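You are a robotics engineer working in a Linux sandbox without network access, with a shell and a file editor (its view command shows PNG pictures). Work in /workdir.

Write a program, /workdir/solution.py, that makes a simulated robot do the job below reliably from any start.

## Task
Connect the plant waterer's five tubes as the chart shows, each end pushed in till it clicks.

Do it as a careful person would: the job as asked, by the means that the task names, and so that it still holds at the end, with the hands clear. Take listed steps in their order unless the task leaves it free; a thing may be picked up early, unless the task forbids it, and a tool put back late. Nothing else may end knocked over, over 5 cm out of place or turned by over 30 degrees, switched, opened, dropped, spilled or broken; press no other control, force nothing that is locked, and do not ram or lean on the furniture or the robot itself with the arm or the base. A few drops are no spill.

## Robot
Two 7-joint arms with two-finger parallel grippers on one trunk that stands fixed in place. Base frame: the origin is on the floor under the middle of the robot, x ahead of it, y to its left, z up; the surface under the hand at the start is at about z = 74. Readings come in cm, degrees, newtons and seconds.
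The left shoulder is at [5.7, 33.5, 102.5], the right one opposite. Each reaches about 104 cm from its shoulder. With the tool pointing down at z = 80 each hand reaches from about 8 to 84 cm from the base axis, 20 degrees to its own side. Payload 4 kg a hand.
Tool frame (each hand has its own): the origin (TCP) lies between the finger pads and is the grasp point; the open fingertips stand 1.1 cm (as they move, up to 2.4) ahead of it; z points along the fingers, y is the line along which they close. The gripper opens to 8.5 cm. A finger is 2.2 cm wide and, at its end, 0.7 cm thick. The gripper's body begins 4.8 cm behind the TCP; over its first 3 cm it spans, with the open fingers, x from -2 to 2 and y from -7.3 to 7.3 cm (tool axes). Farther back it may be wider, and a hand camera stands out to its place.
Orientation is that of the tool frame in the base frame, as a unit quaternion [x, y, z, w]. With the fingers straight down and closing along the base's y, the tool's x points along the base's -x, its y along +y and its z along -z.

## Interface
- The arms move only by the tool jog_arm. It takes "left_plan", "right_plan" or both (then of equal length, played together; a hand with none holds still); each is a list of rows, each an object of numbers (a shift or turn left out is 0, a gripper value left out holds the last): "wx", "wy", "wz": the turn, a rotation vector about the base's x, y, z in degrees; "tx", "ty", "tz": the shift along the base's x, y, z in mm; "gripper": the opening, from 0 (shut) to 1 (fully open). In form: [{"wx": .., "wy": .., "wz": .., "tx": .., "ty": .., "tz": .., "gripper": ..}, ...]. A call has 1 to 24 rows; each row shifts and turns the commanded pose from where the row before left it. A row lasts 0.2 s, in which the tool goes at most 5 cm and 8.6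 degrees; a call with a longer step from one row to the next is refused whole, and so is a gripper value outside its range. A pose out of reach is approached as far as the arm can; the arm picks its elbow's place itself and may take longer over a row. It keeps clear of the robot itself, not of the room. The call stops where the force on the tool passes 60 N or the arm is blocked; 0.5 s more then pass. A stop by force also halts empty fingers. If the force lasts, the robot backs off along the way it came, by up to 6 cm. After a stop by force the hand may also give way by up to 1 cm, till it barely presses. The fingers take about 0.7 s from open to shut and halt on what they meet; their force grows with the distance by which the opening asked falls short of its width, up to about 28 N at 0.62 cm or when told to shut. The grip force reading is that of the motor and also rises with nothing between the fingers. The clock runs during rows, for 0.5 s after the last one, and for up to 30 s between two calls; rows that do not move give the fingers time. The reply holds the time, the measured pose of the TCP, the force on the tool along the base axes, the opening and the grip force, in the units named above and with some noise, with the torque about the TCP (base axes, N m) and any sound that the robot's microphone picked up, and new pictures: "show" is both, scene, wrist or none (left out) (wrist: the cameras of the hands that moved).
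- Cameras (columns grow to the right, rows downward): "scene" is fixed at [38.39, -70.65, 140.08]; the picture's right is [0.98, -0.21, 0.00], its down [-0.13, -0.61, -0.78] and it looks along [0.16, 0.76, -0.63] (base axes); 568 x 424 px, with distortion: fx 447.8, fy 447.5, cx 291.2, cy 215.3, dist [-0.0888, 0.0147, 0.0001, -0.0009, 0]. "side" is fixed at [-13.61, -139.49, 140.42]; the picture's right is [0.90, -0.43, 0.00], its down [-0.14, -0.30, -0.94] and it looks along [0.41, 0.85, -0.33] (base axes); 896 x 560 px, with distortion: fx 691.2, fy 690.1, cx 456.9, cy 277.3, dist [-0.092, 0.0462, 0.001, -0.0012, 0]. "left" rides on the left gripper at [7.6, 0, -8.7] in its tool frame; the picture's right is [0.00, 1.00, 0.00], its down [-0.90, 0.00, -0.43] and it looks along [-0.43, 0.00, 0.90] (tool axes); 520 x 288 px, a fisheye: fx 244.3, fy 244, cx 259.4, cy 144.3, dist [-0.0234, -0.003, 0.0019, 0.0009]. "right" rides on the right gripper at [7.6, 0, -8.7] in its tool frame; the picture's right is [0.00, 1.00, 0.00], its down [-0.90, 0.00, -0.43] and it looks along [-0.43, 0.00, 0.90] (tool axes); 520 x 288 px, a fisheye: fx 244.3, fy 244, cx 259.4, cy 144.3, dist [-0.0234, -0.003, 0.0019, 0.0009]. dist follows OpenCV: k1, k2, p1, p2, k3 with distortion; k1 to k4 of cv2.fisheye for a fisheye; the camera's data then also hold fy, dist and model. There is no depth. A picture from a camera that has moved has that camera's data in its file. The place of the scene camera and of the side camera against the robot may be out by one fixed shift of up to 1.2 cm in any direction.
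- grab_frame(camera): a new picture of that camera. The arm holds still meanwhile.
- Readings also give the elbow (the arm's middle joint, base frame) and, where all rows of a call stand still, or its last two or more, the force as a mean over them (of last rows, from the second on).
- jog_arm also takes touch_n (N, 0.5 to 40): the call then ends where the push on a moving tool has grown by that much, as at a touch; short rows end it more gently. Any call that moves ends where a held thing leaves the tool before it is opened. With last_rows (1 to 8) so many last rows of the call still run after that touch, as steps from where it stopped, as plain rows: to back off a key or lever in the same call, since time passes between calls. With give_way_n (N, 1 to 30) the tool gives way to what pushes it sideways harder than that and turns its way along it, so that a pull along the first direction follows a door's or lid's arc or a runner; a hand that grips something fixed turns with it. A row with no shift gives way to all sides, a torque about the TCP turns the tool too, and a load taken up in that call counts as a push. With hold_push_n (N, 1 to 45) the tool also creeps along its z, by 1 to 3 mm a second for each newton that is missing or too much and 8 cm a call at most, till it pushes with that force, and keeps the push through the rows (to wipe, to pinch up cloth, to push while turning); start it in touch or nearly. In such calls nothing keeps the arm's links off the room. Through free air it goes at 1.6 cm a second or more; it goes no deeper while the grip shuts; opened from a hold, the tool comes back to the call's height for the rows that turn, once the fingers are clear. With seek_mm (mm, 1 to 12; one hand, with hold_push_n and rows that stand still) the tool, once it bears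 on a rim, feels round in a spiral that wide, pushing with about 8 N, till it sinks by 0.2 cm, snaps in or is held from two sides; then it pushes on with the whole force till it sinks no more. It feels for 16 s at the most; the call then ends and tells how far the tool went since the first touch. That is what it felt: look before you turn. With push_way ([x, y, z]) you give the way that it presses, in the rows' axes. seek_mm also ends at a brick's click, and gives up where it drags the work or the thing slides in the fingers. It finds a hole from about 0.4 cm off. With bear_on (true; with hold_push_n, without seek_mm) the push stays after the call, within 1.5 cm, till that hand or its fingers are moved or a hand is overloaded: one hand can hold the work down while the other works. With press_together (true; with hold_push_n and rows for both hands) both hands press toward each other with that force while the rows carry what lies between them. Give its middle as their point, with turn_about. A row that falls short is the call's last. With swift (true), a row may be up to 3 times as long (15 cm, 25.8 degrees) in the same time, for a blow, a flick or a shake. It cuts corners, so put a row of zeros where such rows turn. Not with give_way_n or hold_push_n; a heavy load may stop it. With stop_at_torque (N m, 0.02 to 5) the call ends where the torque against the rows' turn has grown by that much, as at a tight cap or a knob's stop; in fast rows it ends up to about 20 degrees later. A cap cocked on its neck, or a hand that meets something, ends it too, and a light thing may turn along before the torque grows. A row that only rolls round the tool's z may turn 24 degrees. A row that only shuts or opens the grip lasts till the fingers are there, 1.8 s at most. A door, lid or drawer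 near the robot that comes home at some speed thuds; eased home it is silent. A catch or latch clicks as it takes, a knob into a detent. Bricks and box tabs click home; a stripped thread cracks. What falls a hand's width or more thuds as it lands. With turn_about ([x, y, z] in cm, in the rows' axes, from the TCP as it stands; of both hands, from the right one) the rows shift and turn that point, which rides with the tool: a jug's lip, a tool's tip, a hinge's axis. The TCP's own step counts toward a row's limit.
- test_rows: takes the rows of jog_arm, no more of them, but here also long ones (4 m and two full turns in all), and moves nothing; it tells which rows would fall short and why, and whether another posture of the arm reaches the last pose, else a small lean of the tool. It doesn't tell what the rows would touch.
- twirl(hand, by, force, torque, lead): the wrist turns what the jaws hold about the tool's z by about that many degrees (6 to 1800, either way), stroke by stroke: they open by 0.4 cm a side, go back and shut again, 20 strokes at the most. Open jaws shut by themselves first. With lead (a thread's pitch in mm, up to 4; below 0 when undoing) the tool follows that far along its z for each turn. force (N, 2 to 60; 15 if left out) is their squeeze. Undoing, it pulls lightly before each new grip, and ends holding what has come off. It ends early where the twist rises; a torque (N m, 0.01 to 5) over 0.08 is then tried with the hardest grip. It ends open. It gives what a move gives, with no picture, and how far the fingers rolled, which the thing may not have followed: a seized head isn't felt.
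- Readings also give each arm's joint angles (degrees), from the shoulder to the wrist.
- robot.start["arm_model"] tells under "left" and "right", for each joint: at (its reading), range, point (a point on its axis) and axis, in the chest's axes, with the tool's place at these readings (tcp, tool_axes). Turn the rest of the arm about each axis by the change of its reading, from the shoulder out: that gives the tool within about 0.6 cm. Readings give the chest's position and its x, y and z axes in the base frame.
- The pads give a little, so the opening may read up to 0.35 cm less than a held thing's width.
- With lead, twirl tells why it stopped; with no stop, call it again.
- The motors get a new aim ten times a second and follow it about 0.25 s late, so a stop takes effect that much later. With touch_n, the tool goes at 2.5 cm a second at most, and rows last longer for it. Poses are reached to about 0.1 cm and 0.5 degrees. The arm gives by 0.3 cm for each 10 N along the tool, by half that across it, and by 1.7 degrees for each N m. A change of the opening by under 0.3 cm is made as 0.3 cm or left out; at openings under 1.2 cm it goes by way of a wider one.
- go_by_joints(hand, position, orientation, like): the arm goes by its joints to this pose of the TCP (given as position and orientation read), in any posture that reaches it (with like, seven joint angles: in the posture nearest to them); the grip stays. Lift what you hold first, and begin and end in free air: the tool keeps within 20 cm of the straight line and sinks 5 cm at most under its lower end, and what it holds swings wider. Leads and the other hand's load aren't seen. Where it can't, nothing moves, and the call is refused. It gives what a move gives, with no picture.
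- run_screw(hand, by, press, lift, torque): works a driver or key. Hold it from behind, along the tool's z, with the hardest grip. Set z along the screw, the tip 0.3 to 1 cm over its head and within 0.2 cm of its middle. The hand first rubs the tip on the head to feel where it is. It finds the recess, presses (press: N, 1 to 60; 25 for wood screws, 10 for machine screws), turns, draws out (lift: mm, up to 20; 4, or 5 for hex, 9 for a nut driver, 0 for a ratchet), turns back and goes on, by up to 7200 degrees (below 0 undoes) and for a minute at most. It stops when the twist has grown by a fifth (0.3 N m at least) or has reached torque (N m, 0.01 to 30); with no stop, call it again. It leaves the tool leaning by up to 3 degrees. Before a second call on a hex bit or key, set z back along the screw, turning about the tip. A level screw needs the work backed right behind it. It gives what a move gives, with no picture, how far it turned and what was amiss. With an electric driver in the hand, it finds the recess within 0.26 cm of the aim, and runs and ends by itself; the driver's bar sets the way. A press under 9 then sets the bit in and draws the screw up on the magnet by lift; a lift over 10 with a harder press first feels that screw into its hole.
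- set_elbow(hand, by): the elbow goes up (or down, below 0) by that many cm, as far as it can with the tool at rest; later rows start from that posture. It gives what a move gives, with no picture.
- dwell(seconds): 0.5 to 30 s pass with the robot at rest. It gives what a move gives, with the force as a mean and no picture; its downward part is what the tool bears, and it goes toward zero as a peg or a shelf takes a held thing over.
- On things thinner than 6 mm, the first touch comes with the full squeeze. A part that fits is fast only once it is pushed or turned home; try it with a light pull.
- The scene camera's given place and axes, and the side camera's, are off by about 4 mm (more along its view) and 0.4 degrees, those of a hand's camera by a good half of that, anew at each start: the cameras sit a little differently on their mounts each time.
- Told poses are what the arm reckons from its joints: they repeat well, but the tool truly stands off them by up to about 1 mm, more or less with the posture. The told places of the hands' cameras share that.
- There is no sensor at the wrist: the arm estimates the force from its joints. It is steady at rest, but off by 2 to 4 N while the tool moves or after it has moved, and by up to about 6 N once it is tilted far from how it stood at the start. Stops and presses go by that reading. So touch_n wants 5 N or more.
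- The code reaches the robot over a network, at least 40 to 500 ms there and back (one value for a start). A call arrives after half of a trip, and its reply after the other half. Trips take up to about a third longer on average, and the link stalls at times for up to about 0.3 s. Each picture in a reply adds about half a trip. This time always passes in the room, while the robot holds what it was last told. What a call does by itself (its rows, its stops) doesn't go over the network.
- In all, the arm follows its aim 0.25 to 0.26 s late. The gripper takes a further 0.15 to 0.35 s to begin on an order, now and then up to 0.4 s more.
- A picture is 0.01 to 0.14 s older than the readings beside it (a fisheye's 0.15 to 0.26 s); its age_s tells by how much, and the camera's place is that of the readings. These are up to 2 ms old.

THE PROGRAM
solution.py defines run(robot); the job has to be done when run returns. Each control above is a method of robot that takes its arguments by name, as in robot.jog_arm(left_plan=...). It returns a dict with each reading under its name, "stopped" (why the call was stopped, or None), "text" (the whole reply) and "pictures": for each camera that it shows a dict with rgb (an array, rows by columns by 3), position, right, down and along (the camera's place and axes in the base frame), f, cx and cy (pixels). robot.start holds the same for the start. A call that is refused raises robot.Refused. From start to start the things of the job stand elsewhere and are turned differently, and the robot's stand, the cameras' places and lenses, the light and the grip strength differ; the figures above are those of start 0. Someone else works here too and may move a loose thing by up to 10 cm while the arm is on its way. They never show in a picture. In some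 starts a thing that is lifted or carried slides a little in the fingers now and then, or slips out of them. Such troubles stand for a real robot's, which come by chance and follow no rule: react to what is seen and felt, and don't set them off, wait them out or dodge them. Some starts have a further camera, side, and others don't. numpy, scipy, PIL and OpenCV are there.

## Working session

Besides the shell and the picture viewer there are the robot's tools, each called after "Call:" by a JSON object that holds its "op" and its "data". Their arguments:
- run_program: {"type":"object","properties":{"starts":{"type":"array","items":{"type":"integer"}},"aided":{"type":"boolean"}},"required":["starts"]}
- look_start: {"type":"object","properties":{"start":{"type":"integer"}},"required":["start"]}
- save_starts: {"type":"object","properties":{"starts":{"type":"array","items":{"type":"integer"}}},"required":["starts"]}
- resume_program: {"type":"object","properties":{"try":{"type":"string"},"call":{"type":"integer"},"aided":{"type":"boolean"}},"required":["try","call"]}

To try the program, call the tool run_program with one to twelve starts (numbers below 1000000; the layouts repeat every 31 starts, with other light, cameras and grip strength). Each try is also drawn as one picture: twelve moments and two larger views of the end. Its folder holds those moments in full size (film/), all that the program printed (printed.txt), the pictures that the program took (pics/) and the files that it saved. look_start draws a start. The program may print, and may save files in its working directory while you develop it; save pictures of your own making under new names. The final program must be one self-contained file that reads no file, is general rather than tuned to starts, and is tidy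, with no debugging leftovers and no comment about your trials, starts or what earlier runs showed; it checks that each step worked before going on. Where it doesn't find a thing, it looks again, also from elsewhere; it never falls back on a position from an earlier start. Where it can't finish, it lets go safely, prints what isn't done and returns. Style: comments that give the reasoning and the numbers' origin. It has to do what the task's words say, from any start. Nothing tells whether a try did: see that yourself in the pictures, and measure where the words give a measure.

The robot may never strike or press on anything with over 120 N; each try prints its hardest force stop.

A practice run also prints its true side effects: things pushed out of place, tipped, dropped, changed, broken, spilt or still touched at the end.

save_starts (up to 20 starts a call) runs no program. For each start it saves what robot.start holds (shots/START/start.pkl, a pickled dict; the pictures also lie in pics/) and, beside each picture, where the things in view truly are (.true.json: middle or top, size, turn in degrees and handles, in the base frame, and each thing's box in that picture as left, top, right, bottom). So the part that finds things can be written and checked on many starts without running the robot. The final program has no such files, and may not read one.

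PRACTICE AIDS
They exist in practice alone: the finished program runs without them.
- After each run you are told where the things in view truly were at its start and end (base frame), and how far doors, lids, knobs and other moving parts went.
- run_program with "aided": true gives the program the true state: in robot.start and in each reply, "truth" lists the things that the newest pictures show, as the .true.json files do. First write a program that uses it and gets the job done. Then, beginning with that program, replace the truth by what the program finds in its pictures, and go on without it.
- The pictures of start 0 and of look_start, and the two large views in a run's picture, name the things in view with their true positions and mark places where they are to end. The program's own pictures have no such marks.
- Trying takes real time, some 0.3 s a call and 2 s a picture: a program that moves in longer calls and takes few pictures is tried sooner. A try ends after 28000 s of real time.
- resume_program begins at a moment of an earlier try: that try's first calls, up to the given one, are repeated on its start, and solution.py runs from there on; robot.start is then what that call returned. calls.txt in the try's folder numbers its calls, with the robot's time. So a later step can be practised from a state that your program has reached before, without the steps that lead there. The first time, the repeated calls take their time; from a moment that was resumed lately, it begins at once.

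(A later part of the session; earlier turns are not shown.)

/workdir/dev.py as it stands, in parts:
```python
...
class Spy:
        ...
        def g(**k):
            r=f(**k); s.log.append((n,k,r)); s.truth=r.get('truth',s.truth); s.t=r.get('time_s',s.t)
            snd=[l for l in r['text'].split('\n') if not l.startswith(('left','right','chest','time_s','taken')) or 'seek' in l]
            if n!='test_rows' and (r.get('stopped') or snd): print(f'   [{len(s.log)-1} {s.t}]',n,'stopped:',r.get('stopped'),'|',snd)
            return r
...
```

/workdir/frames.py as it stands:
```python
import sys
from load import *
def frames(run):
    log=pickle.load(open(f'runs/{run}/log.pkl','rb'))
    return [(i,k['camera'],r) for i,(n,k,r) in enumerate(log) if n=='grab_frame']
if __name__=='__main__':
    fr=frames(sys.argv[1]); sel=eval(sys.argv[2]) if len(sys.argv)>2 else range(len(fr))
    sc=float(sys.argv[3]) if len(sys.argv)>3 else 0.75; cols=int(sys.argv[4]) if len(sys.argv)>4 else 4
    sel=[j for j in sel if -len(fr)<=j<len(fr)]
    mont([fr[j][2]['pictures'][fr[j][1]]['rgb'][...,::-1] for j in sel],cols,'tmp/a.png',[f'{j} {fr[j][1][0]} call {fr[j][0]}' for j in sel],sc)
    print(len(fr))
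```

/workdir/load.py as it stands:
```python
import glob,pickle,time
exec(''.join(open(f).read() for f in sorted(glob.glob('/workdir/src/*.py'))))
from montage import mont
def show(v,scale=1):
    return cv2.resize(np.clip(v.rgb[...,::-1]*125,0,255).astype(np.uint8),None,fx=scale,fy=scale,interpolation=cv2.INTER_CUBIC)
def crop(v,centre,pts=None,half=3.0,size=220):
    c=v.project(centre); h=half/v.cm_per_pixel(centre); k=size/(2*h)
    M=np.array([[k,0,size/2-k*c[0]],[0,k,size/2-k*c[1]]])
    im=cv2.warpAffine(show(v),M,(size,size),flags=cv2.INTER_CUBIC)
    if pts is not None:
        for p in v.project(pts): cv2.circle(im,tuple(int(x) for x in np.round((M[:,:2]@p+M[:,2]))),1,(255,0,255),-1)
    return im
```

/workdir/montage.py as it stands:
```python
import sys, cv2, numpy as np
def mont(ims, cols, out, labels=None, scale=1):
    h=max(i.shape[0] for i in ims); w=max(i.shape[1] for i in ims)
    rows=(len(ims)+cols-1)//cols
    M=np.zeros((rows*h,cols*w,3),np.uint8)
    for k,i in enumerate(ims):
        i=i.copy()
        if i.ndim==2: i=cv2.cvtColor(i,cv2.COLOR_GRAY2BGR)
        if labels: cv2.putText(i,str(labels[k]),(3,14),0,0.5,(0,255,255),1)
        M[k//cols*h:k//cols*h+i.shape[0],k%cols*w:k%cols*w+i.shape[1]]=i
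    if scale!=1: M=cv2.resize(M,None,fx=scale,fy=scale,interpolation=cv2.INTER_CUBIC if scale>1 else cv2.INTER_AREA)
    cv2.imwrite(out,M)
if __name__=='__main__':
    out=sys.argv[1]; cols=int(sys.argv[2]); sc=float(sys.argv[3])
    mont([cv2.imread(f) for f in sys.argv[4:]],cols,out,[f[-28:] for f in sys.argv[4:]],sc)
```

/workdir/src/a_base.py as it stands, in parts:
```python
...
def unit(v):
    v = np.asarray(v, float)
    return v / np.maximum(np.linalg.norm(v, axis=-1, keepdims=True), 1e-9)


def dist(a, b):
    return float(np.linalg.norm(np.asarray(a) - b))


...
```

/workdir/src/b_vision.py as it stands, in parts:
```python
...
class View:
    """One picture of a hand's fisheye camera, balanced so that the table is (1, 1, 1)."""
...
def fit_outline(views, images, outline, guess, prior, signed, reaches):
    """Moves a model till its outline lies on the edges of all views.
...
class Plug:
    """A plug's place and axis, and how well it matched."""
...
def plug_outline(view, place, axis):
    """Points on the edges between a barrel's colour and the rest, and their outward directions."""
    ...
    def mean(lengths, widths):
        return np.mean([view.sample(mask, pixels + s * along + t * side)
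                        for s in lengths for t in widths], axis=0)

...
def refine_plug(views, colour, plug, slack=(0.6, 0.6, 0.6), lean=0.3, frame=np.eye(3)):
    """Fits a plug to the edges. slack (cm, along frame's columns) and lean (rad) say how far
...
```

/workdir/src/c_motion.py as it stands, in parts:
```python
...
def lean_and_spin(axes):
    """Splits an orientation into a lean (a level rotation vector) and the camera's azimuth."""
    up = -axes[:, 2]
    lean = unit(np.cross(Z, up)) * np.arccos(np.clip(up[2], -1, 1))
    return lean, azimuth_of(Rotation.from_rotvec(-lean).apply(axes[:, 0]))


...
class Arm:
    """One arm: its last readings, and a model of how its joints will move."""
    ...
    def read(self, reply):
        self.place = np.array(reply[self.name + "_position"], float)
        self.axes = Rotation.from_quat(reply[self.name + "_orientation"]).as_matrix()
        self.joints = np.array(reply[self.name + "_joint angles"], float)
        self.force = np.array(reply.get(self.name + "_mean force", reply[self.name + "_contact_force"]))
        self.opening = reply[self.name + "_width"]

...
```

View /workdir/tmp/a.png

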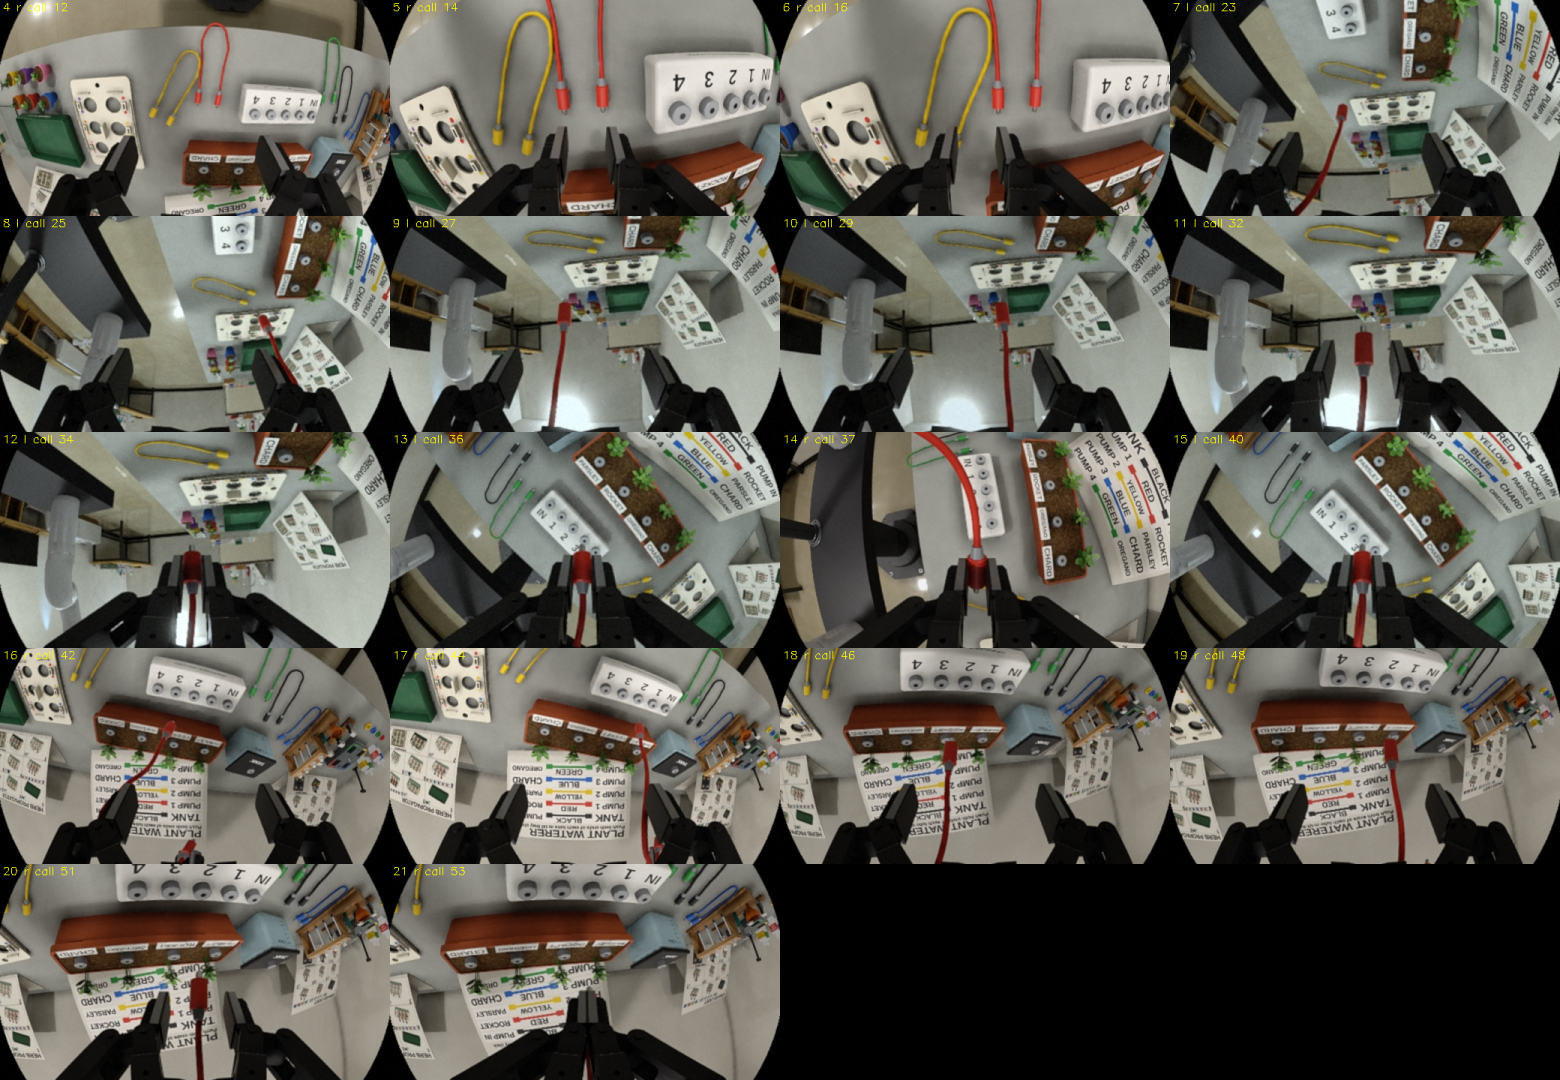

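View /workdir/runs/007_start0/film.png

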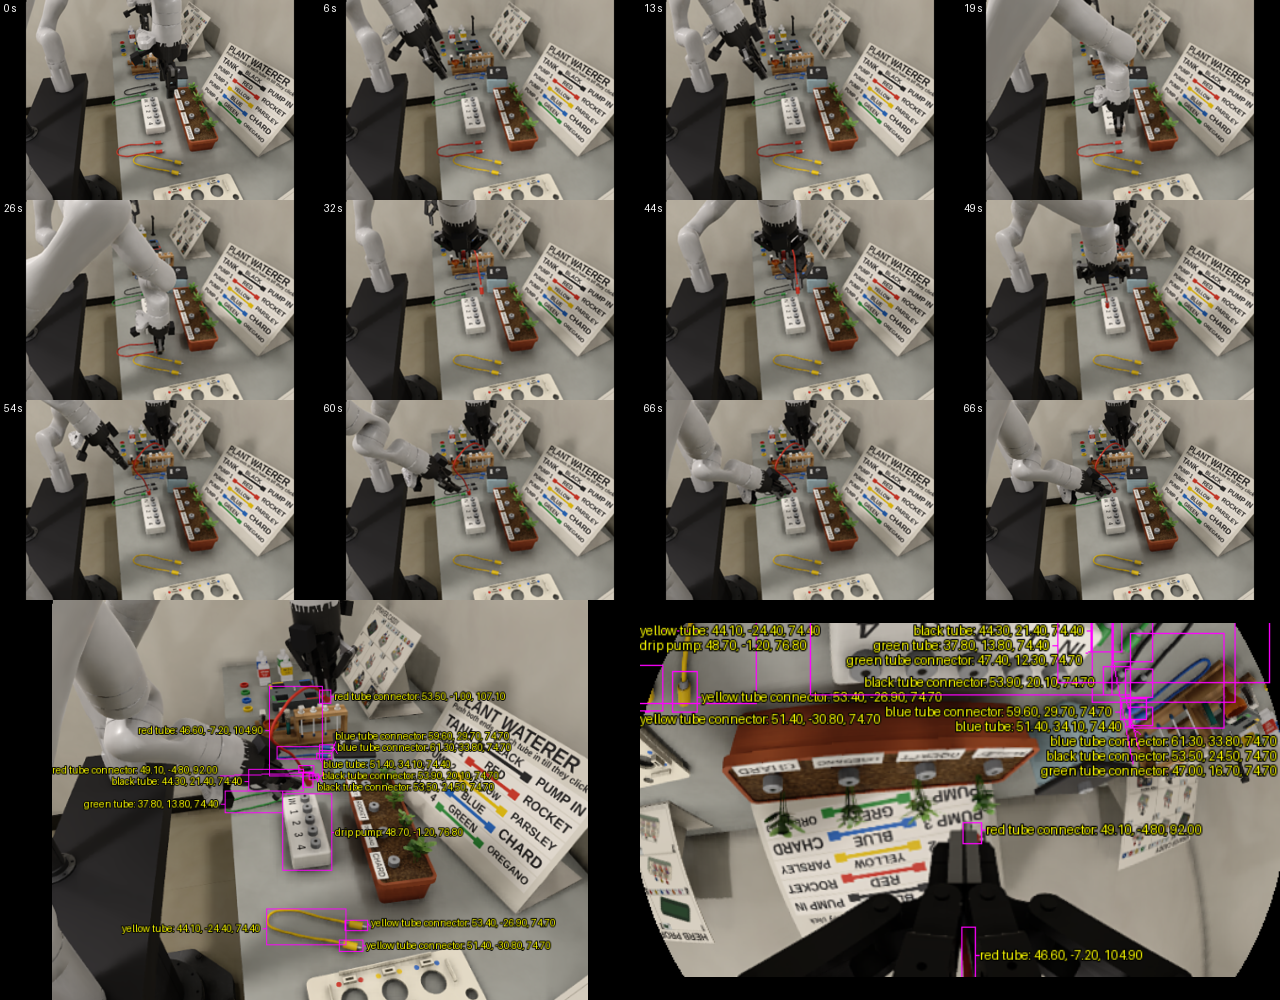

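```bash
cd /workdir && cat > series.py <<'E'
import sys
from load import *
np.set_printoptions(precision=2,suppress=True,linewidth=190)
log=pickle.load(open(f'runs/{sys.argv[1]}/log.pkl','rb')); col=sys.argv[2]; lo,hi=int(sys.argv[3]),int(sys.argv[4])
A=[Arm(n,log[0][2]) for n in('left','right')]; t=0
for i,(n,k,r) in enumerate(log):
    if 'left_position' in r:
        for a in A: a.read(r)
        t=r['time_s']
    if lo<=i<=hi:
        E=[e for e in r.get('truth',[]) if e['name']==col+' tube connector']
        s=''
        for e in E:
            a=min(A,key=lambda a:dist(a.place,e['centre']))
            s+=f" | {e['centre']} y{e['yaw']:.0f} t{e['tilt']} {a.name[0]}{((e['centre']-a.place)@a.axes).round(1)}"
        print(i,t,n[:4],'w',A[0].opening,A[1].opening,s)
E
python3 series.py 007_start0 red 20 53; python3 series.py 007_start2 green 21 53
```

```text
20 28.4 jog_ w 8.52 1.4  | [44.8, -15.7, 82.9] y-36 t37 r[ 3.5  4.5 20.9] | [47.8, -20.4, 101.8] y-96 t90 r[-0.  0.  2.]
21 31.8 jog_ w 8.52 1.4  | [50.7, -12.2, 96.7] y-127 t26 r[-2.9  4.9 19.4] | [44.8, -17.4, 113.2] y169 t60 r[0.  0.1 2. ]
22 34.2 jog_ w 8.52 1.4  | [49.1, -10.7, 96.6] y-129 t22 l[-3.2 -2.8 12.3] | [44.8, -17.4, 113.2] y169 t60 r[0. 0. 2.]
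23 34.2 grab w 8.52 1.4  | [49.2, -10.6, 96.6] y-129 t22 l[-3.1 -2.7 12.2] | [44.8, -17.4, 113.2] y169 t60 r[0. 0. 2.]
24 35.7 jog_ w 8.52 1.4  | [49.8, -10.2, 96.4] y-125 t20 l[-2.6  9.8 12.5] | [44.8, -17.4, 113.2] y169 t60 r[0.  0.1 2. ]
25 35.7 grab w 8.52 1.4  | [49.8, -10.2, 96.4] y-125 t20 l[-2.6  9.8 12.5] | [44.8, -17.4, 113.2] y169 t60 r[0.  0.1 2. ]
26 37.6 jog_ w 8.52 1.4  | [49.8, -10.2, 96.4] y-125 t20 l[ 0.2 -2.   8.7] | [44.8, -17.4, 113.2] y169 t60 r[0. 0. 2.]
27 37.6 grab w 8.52 1.4  | [49.8, -10.2, 96.4] y-125 t20 l[ 0.2 -2.   8.7] | [44.8, -17.4, 113.2] y169 t60 r[0. 0. 2.]
28 39.0 jog_ w 8.52 1.4  | [49.8, -10.2, 96.4] y-125 t20 l[0.2 3.  8.6] | [44.8, -17.4, 113.2] y169 t60 r[0. 0. 2.]
29 39.0 grab w 8.52 1.4  | [49.8, -10.2, 96.4] y-125 t20 l[0.2 3.  8.6] | [44.8, -17.4, 113.2] y169 t60 r[0. 0. 2.]
30 40.3 jog_ w 4.0 1.4  | [49.8, -10.2, 96.4] y-125 t20 l[-0.1  0.2  6.9] | [44.8, -17.4, 113.2] y169 t60 r[0. 0. 2.]
31 41.9 jog_ w 4.0 1.4  | [49.7, -10.8, 96.1] y-127 t19 l[-0.1  0.1  2.7] | [44.8, -17.4, 113.2] y169 t60 r[0. 0. 2.]
32 41.9 grab w 4.0 1.4  | [49.7, -10.9, 96.2] y-127 t19 l[-0.2  0.1  2.7] | [44.8, -17.4, 113.2] y169 t60 r[0. 0. 2.]
33 43.5 jog_ w 1.4 1.4  | [49.5, -11.1, 96.3] y-128 t21 l[-0.5 -0.   2.9] | [44.8, -17.4, 113.2] y169 t60 r[0. 0. 2.]
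34 43.5 grab w 1.4 1.4  | [49.5, -11.1, 96.3] y-128 t21 l[-0.5 -0.   2.9] | [44.8, -17.4, 113.2] y169 t60 r[0. 0. 2.]
35 47.0 jog_ w 1.4 1.4  | [53.5, -0.9, 107.1] y-167 t43 l[-0.5 -0.   2.9] | [44.9, -15.9, 103.2] y169 t60 r[0. 0. 2.]
36 47.0 grab w 1.4 1.4  | [53.4, -1.0, 107.1] y-167 t43 l[-0.6 -0.   2.9] | [44.9, -15.9, 103.2] y169 t60 r[0. 0. 2.]
37 47.0 grab w 1.4 1.4  | [53.4, -1.0, 107.1] y-167 t43 l[-0.6 -0.   2.9] | [44.9, -15.8, 103.2] y169 t60 r[0.1 0.  2. ]
38 48.9 jog_ w 1.4 8.52  | [53.4, -1.0, 107.1] y-167 t43 l[-0.5 -0.   2.8] | [45.8, -9.1, 88.8] y-135 t3 r[-1.3 -0.3 17.9]
39 50.3 jog_ w 1.4 8.52  | [53.4, -1.0, 107.1] y-168 t43 l[-0.5 -0.1  2.9] | [46.0, -8.0, 91.8] y-145 t9 l[-13.2  -0.5  16.2]
40 50.3 grab w 1.4 8.52  | [53.4, -1.0, 107.1] y-168 t43 l[-0.5 -0.1  2.9] | [46.2, -7.7, 91.8] y-144 t10 l[-12.8  -0.6  16.2]
41 54.3 jog_ w 1.4 8.52  | [53.5, -1.0, 107.1] y-168 t43 l[-0.5 -0.   2.9] | [47.0, -5.6, 91.9] y-145 t18 r[ 0.1 -3.8 16.1]
42 54.3 grab w 1.4 8.52  | [53.5, -1.0, 107.1] y-168 t43 l[-0.5 -0.   2.9] | [47.0, -5.6, 91.9] y-145 t18 r[ 0.1 -3.8 16.1]
43 56.1 jog_ w 1.4 8.52  | [53.5, -1.0, 107.1] y-168 t44 l[-0.5  0.   2.9] | [47.0, -5.6, 91.9] y-145 t18 r[-0.1  8.  16.2]
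44 56.1 grab w 1.4 8.52  | [53.5, -1.0, 107.1] y-168 t44 l[-0.5  0.   2.9] | [47.0, -5.6, 91.9] y-145 t18 r[-0.1  8.  16.2]
45 59.7 jog_ w 1.4 8.52  | [53.5, -1.0, 107.1] y-168 t44 l[-0.4 -0.   2.9] | [47.0, -5.6, 91.9] y-145 t18 r[ 0.1 -2.6  7.7]
46 59.7 grab w 1.4 8.52  | [53.5, -1.0, 107.1] y-168 t44 l[-0.4 -0.   2.9] | [47.0, -5.6, 91.9] y-145 t18 r[ 0.1 -2.6  7.7]
47 61.0 jog_ w 1.4 8.52  | [53.5, -1.0, 107.1] y-168 t44 l[-0.5  0.   2.9] | [47.0, -5.6, 91.9] y-145 t18 r[0.3 2.4 7.7]
48 61.0 grab w 1.4 8.52  | [53.5, -1.0, 107.1] y-168 t44 l[-0.5  0.   2.9] | [47.0, -5.6, 91.9] y-145 t18 r[0.3 2.4 7.7]
49 62.3 jog_ w 1.4 3.96  | [53.5, -1.0, 107.1] y-168 t44 l[-0.4 -0.   2.8] | [47.0, -5.6, 91.9] y-145 t18 r[ 0.2 -0.1  6.9]
50 63.9 jog_ w 1.4 3.96  | [53.5, -1.0, 107.1] y-168 t44 l[-0.5 -0.   2.9] | [48.1, -4.9, 91.3] y-138 t18 r[-0.1  0.2  3.2]
51 63.9 grab w 1.4 3.96  | [53.5, -1.0, 107.1] y-168 t44 l[-0.5 -0.   2.9] | [48.2, -4.8, 91.3] y-138 t19 r[-0.1  0.2  3.3]
52 65.5 jog_ w 1.4 0.0  | [53.5, -1.0, 107.1] y-168 t44 l[-0.5  0.   2.9] | [49.2, -4.7, 92.1] y-145 t24 r[-1.4  0.3  3.6]
53 65.5 grab w 1.4 0.0  | [53.5, -1.0, 107.1] y-168 t44 l[-0.5  0.   2.9] | [49.1, -4.8, 92.0] y-144 t23 r[-1.2  0.2  3.5]
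21 38.2 jog_ w 1.39 8.52  | [36.6, 8.0, 94.7] y91 t18 l[-1.7  5.1 22.4] | [40.1, 17.8, 113.0] y9 t61 l[-0.5 -0.   2. ]
22 40.3 jog_ w 1.39 8.52  | [37.2, 8.6, 95.8] y80 t18 r[-2.1 -1.6 12.7] | [40.1, 17.7, 113.1] y9 t60 l[-0.4  0.   2. ]
23 40.3 grab w 1.39 8.52  | [37.2, 8.6, 95.8] y80 t18 r[-2.1 -1.6 12.7] | [40.1, 17.8, 113.1] y9 t60 l[-0.5 -0.   2. ]
24 42.1 jog_ w 1.39 8.52  | [37.2, 8.6, 95.8] y80 t18 r[-2.1 10.4 12.8] | [40.1, 17.7, 113.1] y9 t60 l[-0.4  0.   2. ]
25 42.1 grab w 1.39 8.52  | [37.2, 8.6, 95.8] y80 t18 r[-2.1 10.4 12.8] | [40.1, 17.7, 113.1] y9 t60 l[-0.4  0.   2. ]
26 44.1 jog_ w 1.39 8.52  | [37.2, 8.6, 95.8] y80 t18 r[-0.  -2.5  8.3] | [40.1, 17.7, 113.1] y9 t60 l[-0.4 -0.   2. ]
27 44.1 grab w 1.39 8.52  | [37.2, 8.6, 95.8] y80 t18 r[-0.  -2.5  8.3] | [40.1, 17.7, 113.1] y9 t60 l[-0.4 -0.   2. ]
28 45.8 jog_ w 1.39 8.52  | [37.2, 8.6, 95.8] y80 t18 r[-0.1  2.4  8.3] | [40.1, 17.7, 113.1] y9 t60 l[-0.4 -0.   2. ]
29 45.8 grab w 1.39 8.52  | [37.2, 8.6, 95.8] y80 t18 r[-0.1  2.4  8.3] | [40.1, 17.7, 113.1] y9 t60 l[-0.4 -0.   2. ]
30 47.7 jog_ w 1.39 4.05  | [37.2, 8.6, 95.8] y80 t18 r[-0.1 -0.   7.5] | [40.1, 17.7, 113.1] y9 t60 l[-0.4  0.   2. ]
31 49.4 jog_ w 1.39 4.05  | [37.2, 8.6, 95.8] y80 t18 r[-0.2 -0.1  2.4] | [40.1, 17.7, 113.1] y9 t60 l[-0.4  0.   2. ]
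32 49.4 grab w 1.39 4.05  | [37.2, 8.6, 95.8] y80 t18 r[-0.2 -0.1  2.4] | [40.1, 17.7, 113.1] y9 t60 l[-0.4  0.   2. ]
33 50.9 jog_ w 1.39 1.39  | [37.1, 8.5, 95.8] y80 t19 r[-0.1  0.   2.3] | [40.1, 17.7, 113.1] y9 t60 l[-0.4  0.   2. ]
34 50.9 grab w 1.39 1.39  | [37.1, 8.5, 95.8] y80 t19 r[-0.1  0.   2.3] | [40.1, 17.7, 113.1] y9 t60 l[-0.4  0.   2. ]
35 54.5 jog_ w 1.39 1.39  | [49.0, 0.7, 107.8] y112 t44 r[-0.2  0.   2.4] | [40.4, 16.3, 103.0] y9 t60 l[-0.4 -0.   2. ]
36 54.5 grab w 1.39 1.39  | [49.0, 0.7, 107.8] y112 t44 r[-0.2  0.   2.4] | [40.4, 16.3, 103.0] y9 t60 l[-0.4 -0.   2. ]
37 54.5 grab w 1.39 1.39  | [49.0, 0.7, 107.7] y112 t44 r[-0.2  0.   2.5] | [40.4, 16.3, 103.0] y9 t60 l[-0.4 -0.   2. ]
38 56.8 jog_ w 8.52 1.39  | [49.0, 0.7, 107.7] y112 t44 r[-0.2  0.   2.3] | [45.0, 4.5, 94.5] y125 t28 r[-7.8  0.1 14.4]
39 58.3 jog_ w 8.52 1.39  | [49.0, 0.7, 107.7] y112 t44 r[-0.1  0.   2.3] | [43.9, 8.7, 92.1] y127 t12 r[-11.9  -2.1  16.2]
40 58.3 grab w 8.52 1.39  | [49.0, 0.7, 107.7] y112 t44 r[-0.1  0.   2.3] | [43.9, 8.4, 92.1] y127 t13 r[-11.7  -1.9  16.2]
41 62.4 jog_ w 8.52 1.39  | [49.0, 0.7, 107.7] y112 t44 r[-0.2  0.   2.3] | [44.3, 7.0, 92.2] y126 t17 l[-1.4 -6.4 16.4]
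42 62.4 grab w 8.52 1.39  | [49.0, 0.7, 107.7] y112 t44 r[-0.2  0.   2.3] | [44.3, 7.0, 92.2] y126 t17 l[-1.4 -6.4 16.4]
43 64.2 jog_ w 8.52 1.39  | [49.0, 0.7, 107.7] y112 t44 r[-0.2  0.   2.3] | [44.3, 7.0, 92.2] y126 t17 l[-1.5  5.8 16.4]
44 64.2 grab w 8.52 1.39  | [49.0, 0.7, 107.7] y112 t44 r[-0.2  0.   2.3] | [44.3, 7.0, 92.2] y126 t17 l[-1.5  5.8 16.4]
45 66.7 jog_ w 8.52 1.39  | [49.0, 0.7, 107.7] y112 t44 r[-0.2  0.   2.3] | [44.3, 7.0, 92.2] y126 t17 l[-0.1 -2.5  8.2]
46 66.7 grab w 8.52 1.39  | [49.0, 0.7, 107.7] y112 t44 r[-0.2  0.   2.3] | [44.3, 7.0, 92.2] y126 t17 l[-0.1 -2.5  8.2]
47 68.2 jog_ w 8.52 1.39  | [49.0, 0.7, 107.7] y112 t44 r[-0.2  0.   2.3] | [44.3, 7.0, 92.2] y126 t17 l[-0.1  2.5  8.2]
48 68.2 grab w 8.52 1.39  | [49.0, 0.7, 107.7] y112 t44 r[-0.2  0.   2.3] | [44.3, 7.0, 92.2] y126 t17 l[-0.1  2.5  8.2]
49 70.0 jog_ w 4.0 1.39  | [49.0, 0.7, 107.7] y112 t44 r[-0.2  0.   2.3] | [44.3, 7.0, 92.2] y126 t17 l[0.1 0.  6.8]
50 71.7 jog_ w 4.0 1.39  | [49.0, 0.7, 107.7] y112 t44 r[-0.2  0.   2.3] | [44.3, 7.0, 92.2] y126 t17 l[ 0.  -0.   1.8]
51 71.7 grab w 4.0 1.39  | [49.0, 0.7, 107.7] y112 t44 r[-0.2  0.   2.3] | [44.3, 7.0, 92.2] y126 t17 l[ 0.  -0.   1.8]
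52 73.5 jog_ w 1.39 1.39  | [49.0, 0.7, 107.7] y112 t44 r[-0.2  0.   2.3] | [44.3, 7.0, 92.2] y126 t17 l[0.  0.  1.9]
53 73.5 grab w 1.39 1.39  | [49.0, 0.7, 107.7] y112 t44 r[-0.2  0.   2.3] | [44.3, 7.0, 92.2] y126 t17 l[0.  0.  1.9]
```

```bash
cd /workdir && cat > t8.py <<'E'
from load import *
np.set_printoptions(precision=1,suppress=True,linewidth=190)
for run,col,calls in(('007_start0','red',((30,31,0),(49,50,1))),('007_start2','green',((30,31,1),(49,50,0)))):
    log=pickle.load(open(f'runs/{run}/log.pkl','rb'))
    for b,c,k in calls:
        a=Arm(('left','right')[k],log[0][2]); a.read(log[c][2])
        for i in(b,c):
            t=[e for e in log[i][2]['truth'] if e['name']==col+' tube'][0]
            print(run,i,t['top_z'],((np.array(t['corners'])-a.place)@a.axes).round(1).tolist())
        print(log[c][2]['text'][:0], lean_and_spin(a.axes)[0]*57.3)
E
python3 t8.py; python3 montage.py tmp/a.png 2 1.3 runs/007_start0/film/06_44s.png runs/007_start0/film/11_66s.png runs/007_start2/film/1[01]*
```

```text
007_start0 30 115.0 [[-18.2, -2.6, -3.4], [-18.2, -2.6, -3.4], [-6.5, -1.4, -11.9], [-8.1, -2.7, -13.0]]
007_start0 31 115.0 [[-18.2, -2.7, -3.4], [-18.2, -2.7, -3.4], [-6.4, -1.1, -11.3], [-8.4, -2.8, -12.6]]
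 [-53.9   7.4   0. ]
007_start0 49 110.8 [[-6.6, -0.9, -12.3], [-7.2, -1.0, -12.9], [-15.9, 5.2, -4.0], [-15.9, 5.2, -4.0]]
007_start0 50 110.7 [[-6.9, -1.5, -11.6], [-7.5, -1.4, -11.9], [-15.9, 5.3, -3.9], [-15.9, 5.3, -3.9]]
 [ 20.7 -45.2   0. ]
007_start2 30 114.9 [[-19.1, -3.0, -3.7], [-6.5, -1.6, -11.1], [-8.5, -3.1, -12.6], [-19.1, -3.0, -3.7]]
007_start2 31 114.9 [[-19.1, -3.0, -3.7], [-6.5, -1.6, -11.1], [-8.5, -3.1, -12.6], [-19.1, -3.0, -3.7]]
 [51.1 12.4 -0. ]
007_start2 49 111.4 [[-7.2, 1.7, -12.8], [-15.3, -6.5, -5.2], [-15.3, -6.5, -5.2], [-6.7, 1.8, -12.4]]
007_start2 50 111.4 [[-7.3, 1.8, -12.8], [-15.3, -6.5, -5.2], [-15.3, -6.5, -5.2], [-6.8, 1.9, -12.4]]
 [-18. -45.   0.]
```

View /workdir/tmp/a.png

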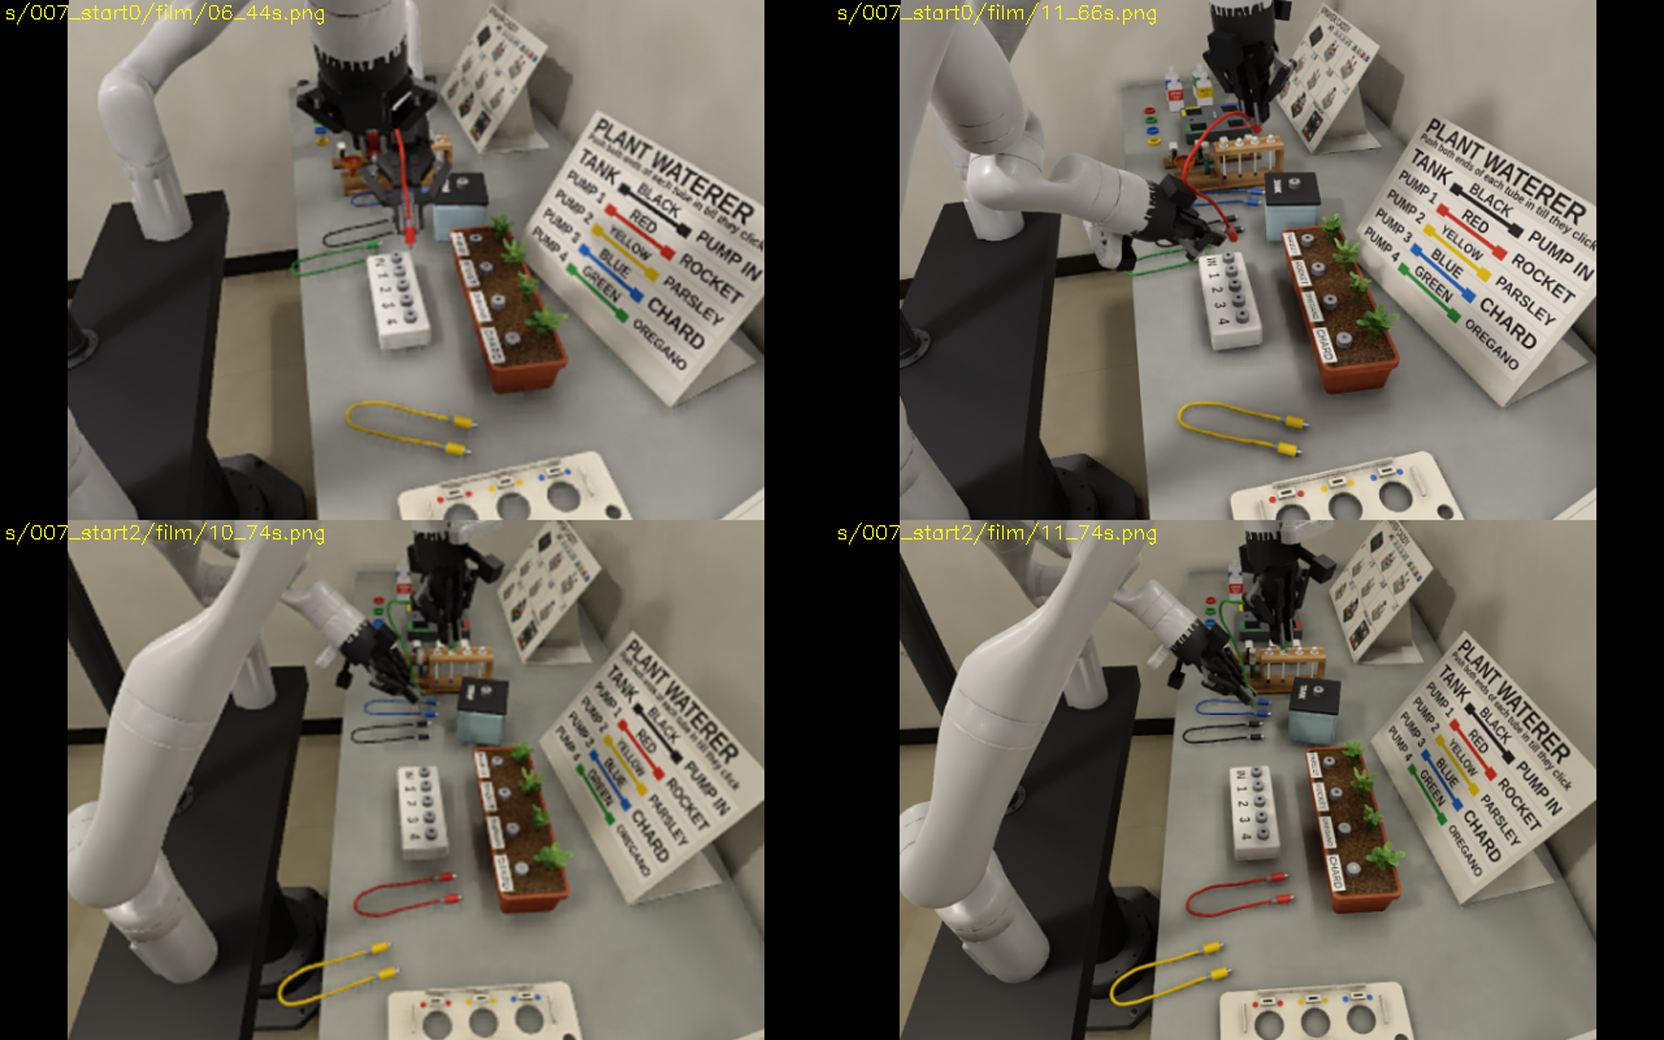

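```bash
cd /workdir && cat > t9.py <<'E'
from frames import *
np.set_printoptions(precision=2,suppress=True,linewidth=190)
ims=[]
def true_plugs(r,col):
    out=[]
    for e in r['truth']:
        if e['name']==col+' tube connector': out.append(e)
    return out
for run,col,sets in(('007_start0','red',[((5,6),[47.82,-20.5,74.4],[1,-.1,0]),((9,10),[49.72,-10.03,96.33],[0,-.35,-.93]),((11,),[49.6,-10.5,96.1],[0,-.35,-.93])]),
                    ('007_start2','green',[((5,6),[44.65,6.83,74.7],[1,.1,0]),((9,10),[37.25,8.03,95.87],[-.1,.3,-.93]),((20,),[44.45,7,92.18],[.25,-.18,-.95])]),
                    ('007_start6','black',[((5,6),[42.83,14.88,74.75],[1,-.12,0]),((7,8),[40.2,11.4,96.2],[.2,.2,-.9]),((18,),[41.8,9.2,98.7],[-.2,0,-1])])):
    fr=frames(run); g={c:View(r['pictures'][c]).grey for i,c,r in fr[:2]}
    for idx,p,d in sets:
        V=[View(fr[j][2]['pictures'][fr[j][1]],g[fr[j][1]]) for j in idx]
        pl=refine_plug(V,col,Plug(p,d)); print(run,idx,pl.place,pl.axis,pl.score,[(e['centre'],e['yaw'],e['tilt']) for e in true_plugs(fr[idx[0]][2],col) if dist(e['centre'],p)<2])
        for v in V: ims.append(crop(v,pl.place,plug_outline(v,pl.place,pl.axis)[0],2.8,300))
mont(ims,5,'tmp/a.png')
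E
python3 t9.py
```

```text
007_start0 (5, 6) [ 47.81 -20.5   74.3 ] [ 0.99 -0.11 -0.12] 1.0 [([47.8, -20.6, 74.7], -96.0, 90)]
007_start0 (9, 10) [ 49.73 -10.02  96.35] [-0.02 -0.43 -0.9 ] 0.9583333333333334 [([49.8, -10.2, 96.4], -125.0, 20)]
007_start0 (11,) [ 49.48 -10.95  96.09] [-0.04 -0.43 -0.9 ] 1.0 [([49.7, -10.9, 96.2], -127.0, 19)]
007_start2 (5, 6) [44.67  6.81 74.9 ] [ 0.99  0.11 -0.13] 1.0 [([45.1, 6.9, 74.7], -84.0, 90)]
007_start2 (9, 10) [37.25  8.03 95.87] [-0.14  0.36 -0.92] 0.9791666666666666 [([37.2, 8.6, 95.8], 80.0, 18)]
007_start2 (20,) [44.81  6.9  92.12] [ 0.23 -0.2  -0.95] 1.0 [([44.3, 7.0, 92.2], 126.0, 17)]
007_start6 (5, 6) [42.83 14.88 74.76] [ 0.98 -0.12 -0.13] 1.0 [([42.8, 14.9, 74.7], -97.0, 90)]
007_start6 (7, 8) [40.75 11.62 95.76] [ 0.22  0.32 -0.92] 0.7083333333333334 [([40.3, 11.4, 96.2], 31.0, 20)]
007_start6 (18,) [42.05  8.99 98.64] [-0.22 -0.17 -0.96] 0.9583333333333334 [([41.8, 9.2, 98.7], 28.0, 16)]
```

View /workdir/tmp/a.png

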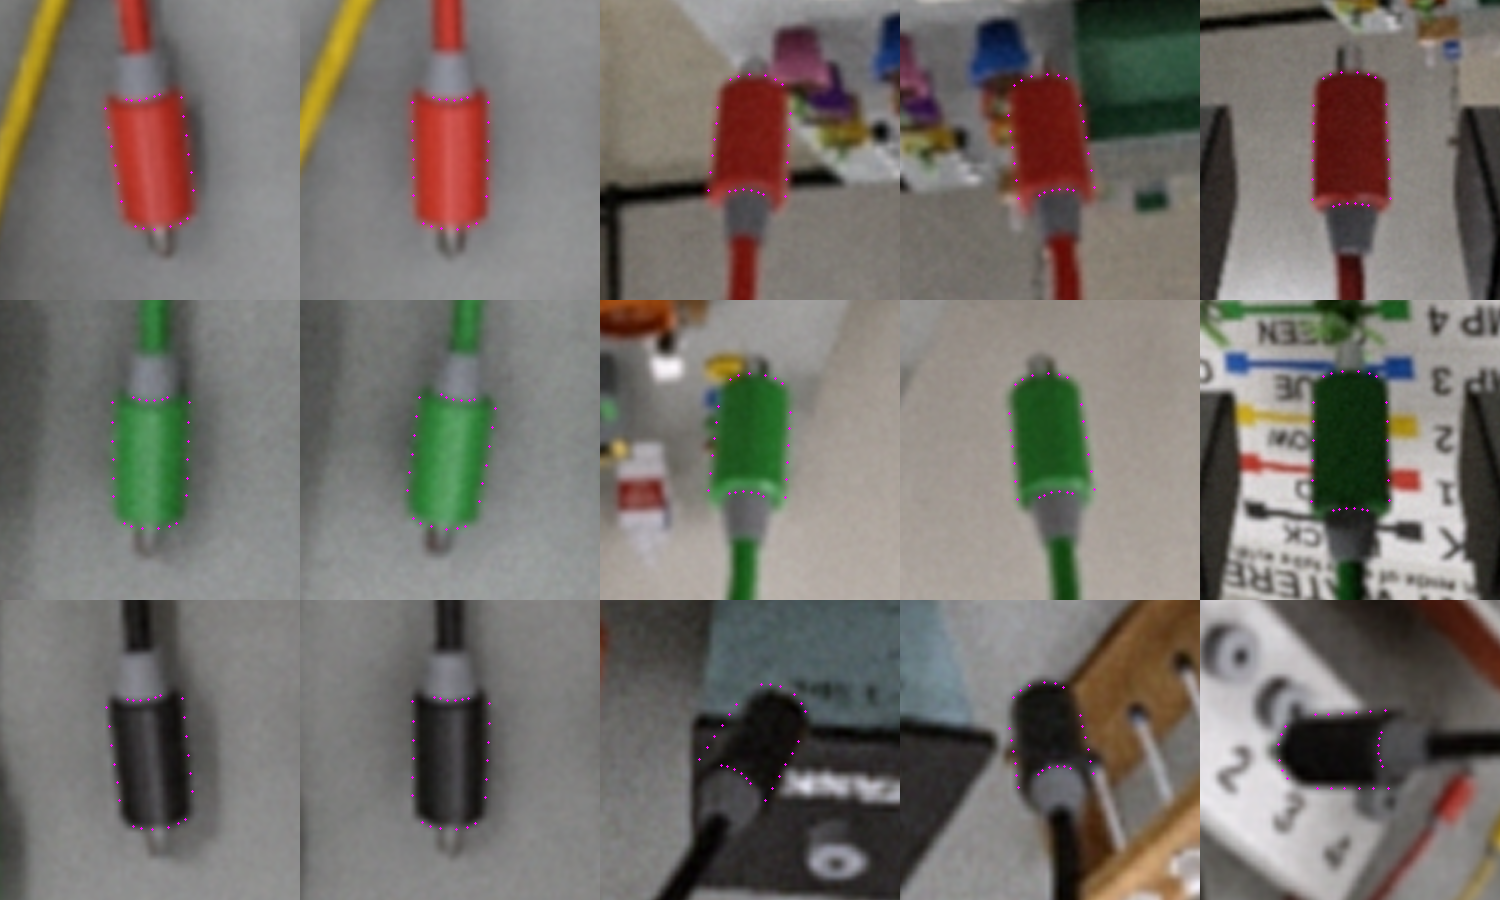

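```bash
cd /workdir && cat > t10.py <<'E'
from frames import *
ims=[]
for s,cam in((0,'left'),(2,'left'),(2,'right'),(3,'right'),(6,'left'),(13,'right')):
    st=pickle.load(open(f'shots/{s}/start.pkl','rb')); a=Arm(cam,st); v=View(st['pictures'][cam])
    for sg in(-1,1):
        P=a.place+np.array([[x,sg*y,z] for x in(-1.1,1.1) for y in(4.26,4.96) for z in(1.1,-2.6)])@a.axes.T
        ims.append(crop(v,a.place+a.axes@[0,sg*4.6,0],P,2.6,380))
mont(ims,4,'tmp/a.png')
E
python3 t10.py
```

```text
(no output)
```

View /workdir/tmp/a.png

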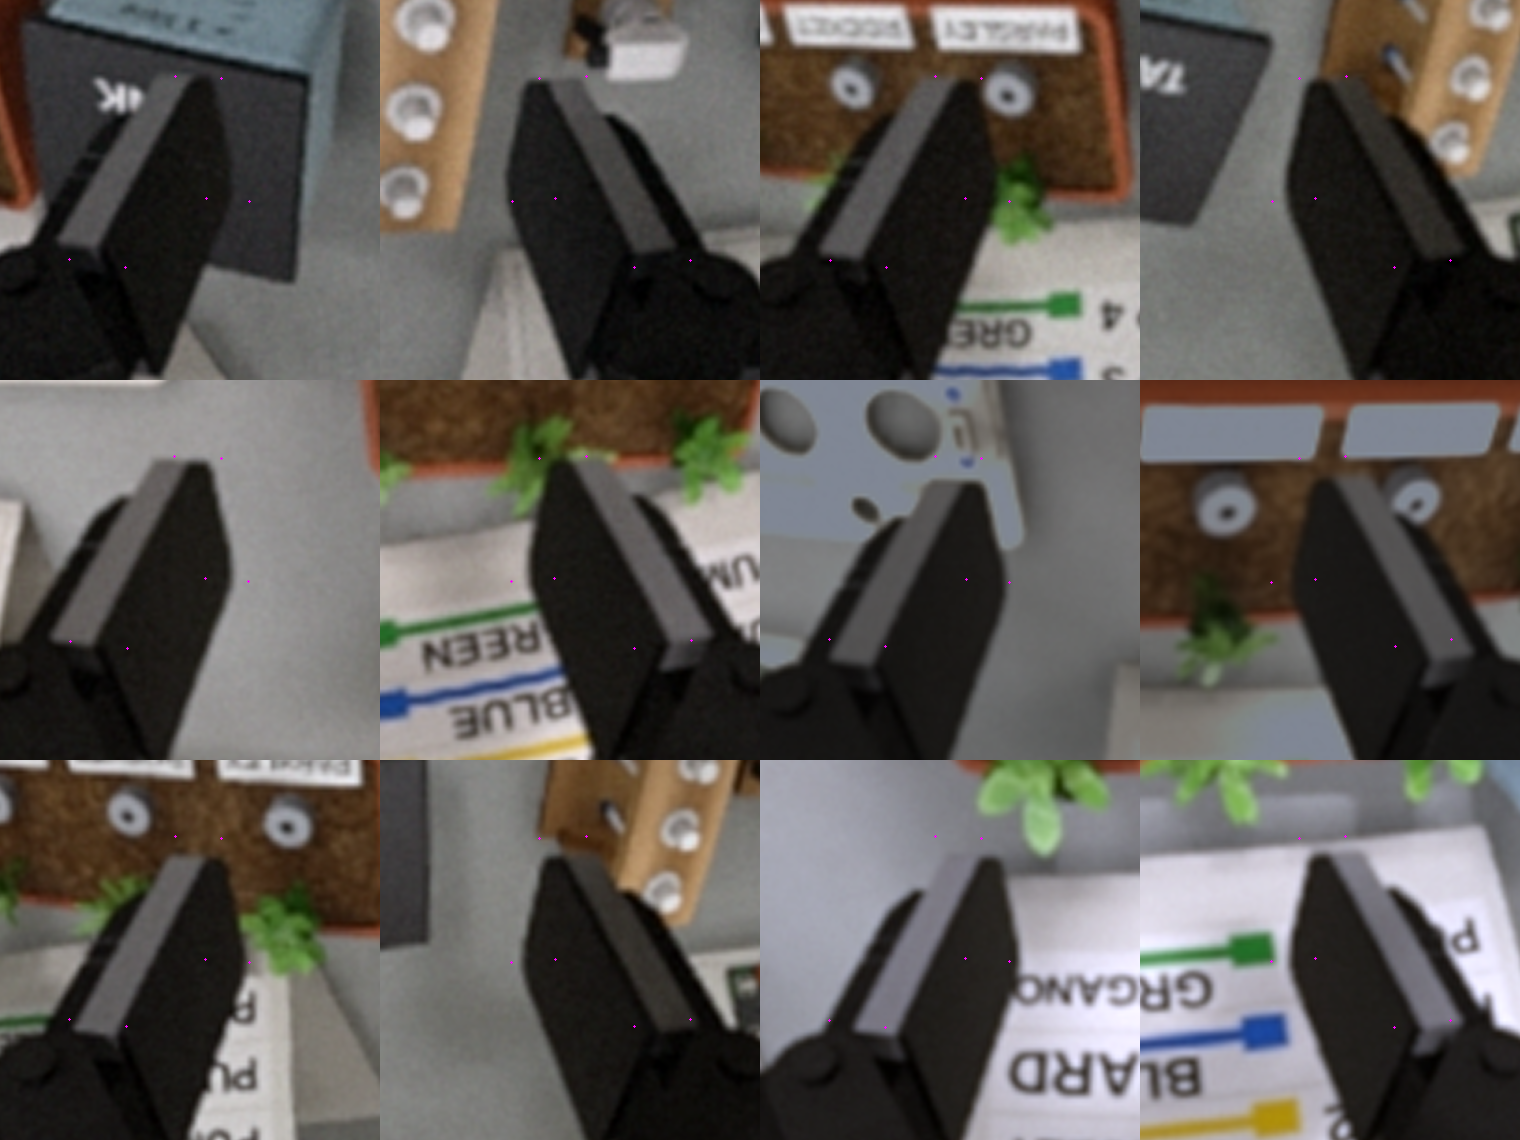

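```bash
cd /workdir && cat > t11.py <<'E'
from frames import *
np.set_printoptions(precision=3,suppress=True,linewidth=190)
def pad_outline(opening,tip=1.1,half=1.1,thick=0.7,length=3.75):
    y=opening/2; E=[]
    # from, to, outward
    for a,b,o,n in (([half,y,tip],[half,y+thick,tip],Z,3),([half,y,tip],[-half,y,tip],Z,5),([-half,y,tip],[-half,y,tip-length],-X,7),
                  ([half,y,tip],[half,y,tip-length],-Y,7),([half,y+thick,tip],[half,y+thick,tip-length],Y,5),([half,y,tip-length],[half,y+thick,tip-length],-Z,3)):
        for t in np.linspace(0.2,0.8,n):
            for s in(1,-1): E.append([(np.array(a)+t*(np.array(b)-a))*[1,s,1],unit(np.array(b,float)-a)*[1,s,1]])
    E=np.array(E); return E[:,0],E[:,1]
res=[]; ims=[]
for s in range(0,34):
  for cam in('left','right'):
    st=pickle.load(open(f'shots/{s}/start.pkl','rb')); a=Arm(cam,st); v=View(st['pictures'][cam])
    def outline(view,x):
        p,t=pad_outline(8.52,1.1,1.1+x[3],0.7+x[4],3.75+x[5]); p=a.place+(p-x[:3])@a.axes.T
        return p,unit(np.cross(t@a.axes.T,p-view.eye))
    x,sh=fit_outline([v],[np.sqrt(v.rgb)],outline,np.zeros(6),lambda x:x/[.4,.4,.4,.1,.1,.1],False,(8,5,3,2,1.5))
    res.append(np.r_[x,sh])
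    if len(ims)<12 and s%3==0: ims.append(crop(v,a.place+a.axes@[0,4.6,0],outline(v,x)[0],2.6,300))
res=np.array(res); g=res[:,-1]>0.6; print(g.sum(),res[g].mean(0),res[g].std(0)); print(res[:14])
mont(ims,4,'tmp/a.png')
E
python3 t11.py
```

```text
61 [-0.158  0.003  0.088  0.068 -0.072  0.124  0.827] [0.164 0.144 0.285 0.018 0.199 0.066 0.057]
[[-0.292  0.165 -0.055  0.068 -0.161  0.147  0.95 ]
 [-0.078 -0.161 -0.065  0.069 -0.167  0.111  0.85 ]
 [-0.264 -0.146  0.41   0.063 -0.169  0.117  0.817]
 [-0.048 -0.194 -0.304  0.041  0.123  0.128  0.783]
 [-0.451 -0.033  0.204  0.054 -0.157  0.175  0.883]
 [-0.532 -0.01   0.449  0.049 -0.687  0.38   0.9  ]
 [ 0.018 -0.008 -0.404  0.076  0.129  0.157  0.8  ]
 [-0.219 -0.137  0.451  0.046 -0.143  0.057  0.833]
 [-0.209  0.106  0.229  0.058 -0.157  0.151  0.883]
 [-0.032  0.131  0.22   0.119 -0.118  0.277  0.633]
 [-0.004 -0.063  0.269  0.055  0.115  0.098  0.817]
 [-0.155  0.157  0.366  0.048  0.117  0.087  0.8  ]
 [-0.138 -0.064  0.173  0.062 -0.16   0.12   0.867]
 [ 0.064 -0.2   -0.491  0.074  0.144  0.114  0.767]]
```

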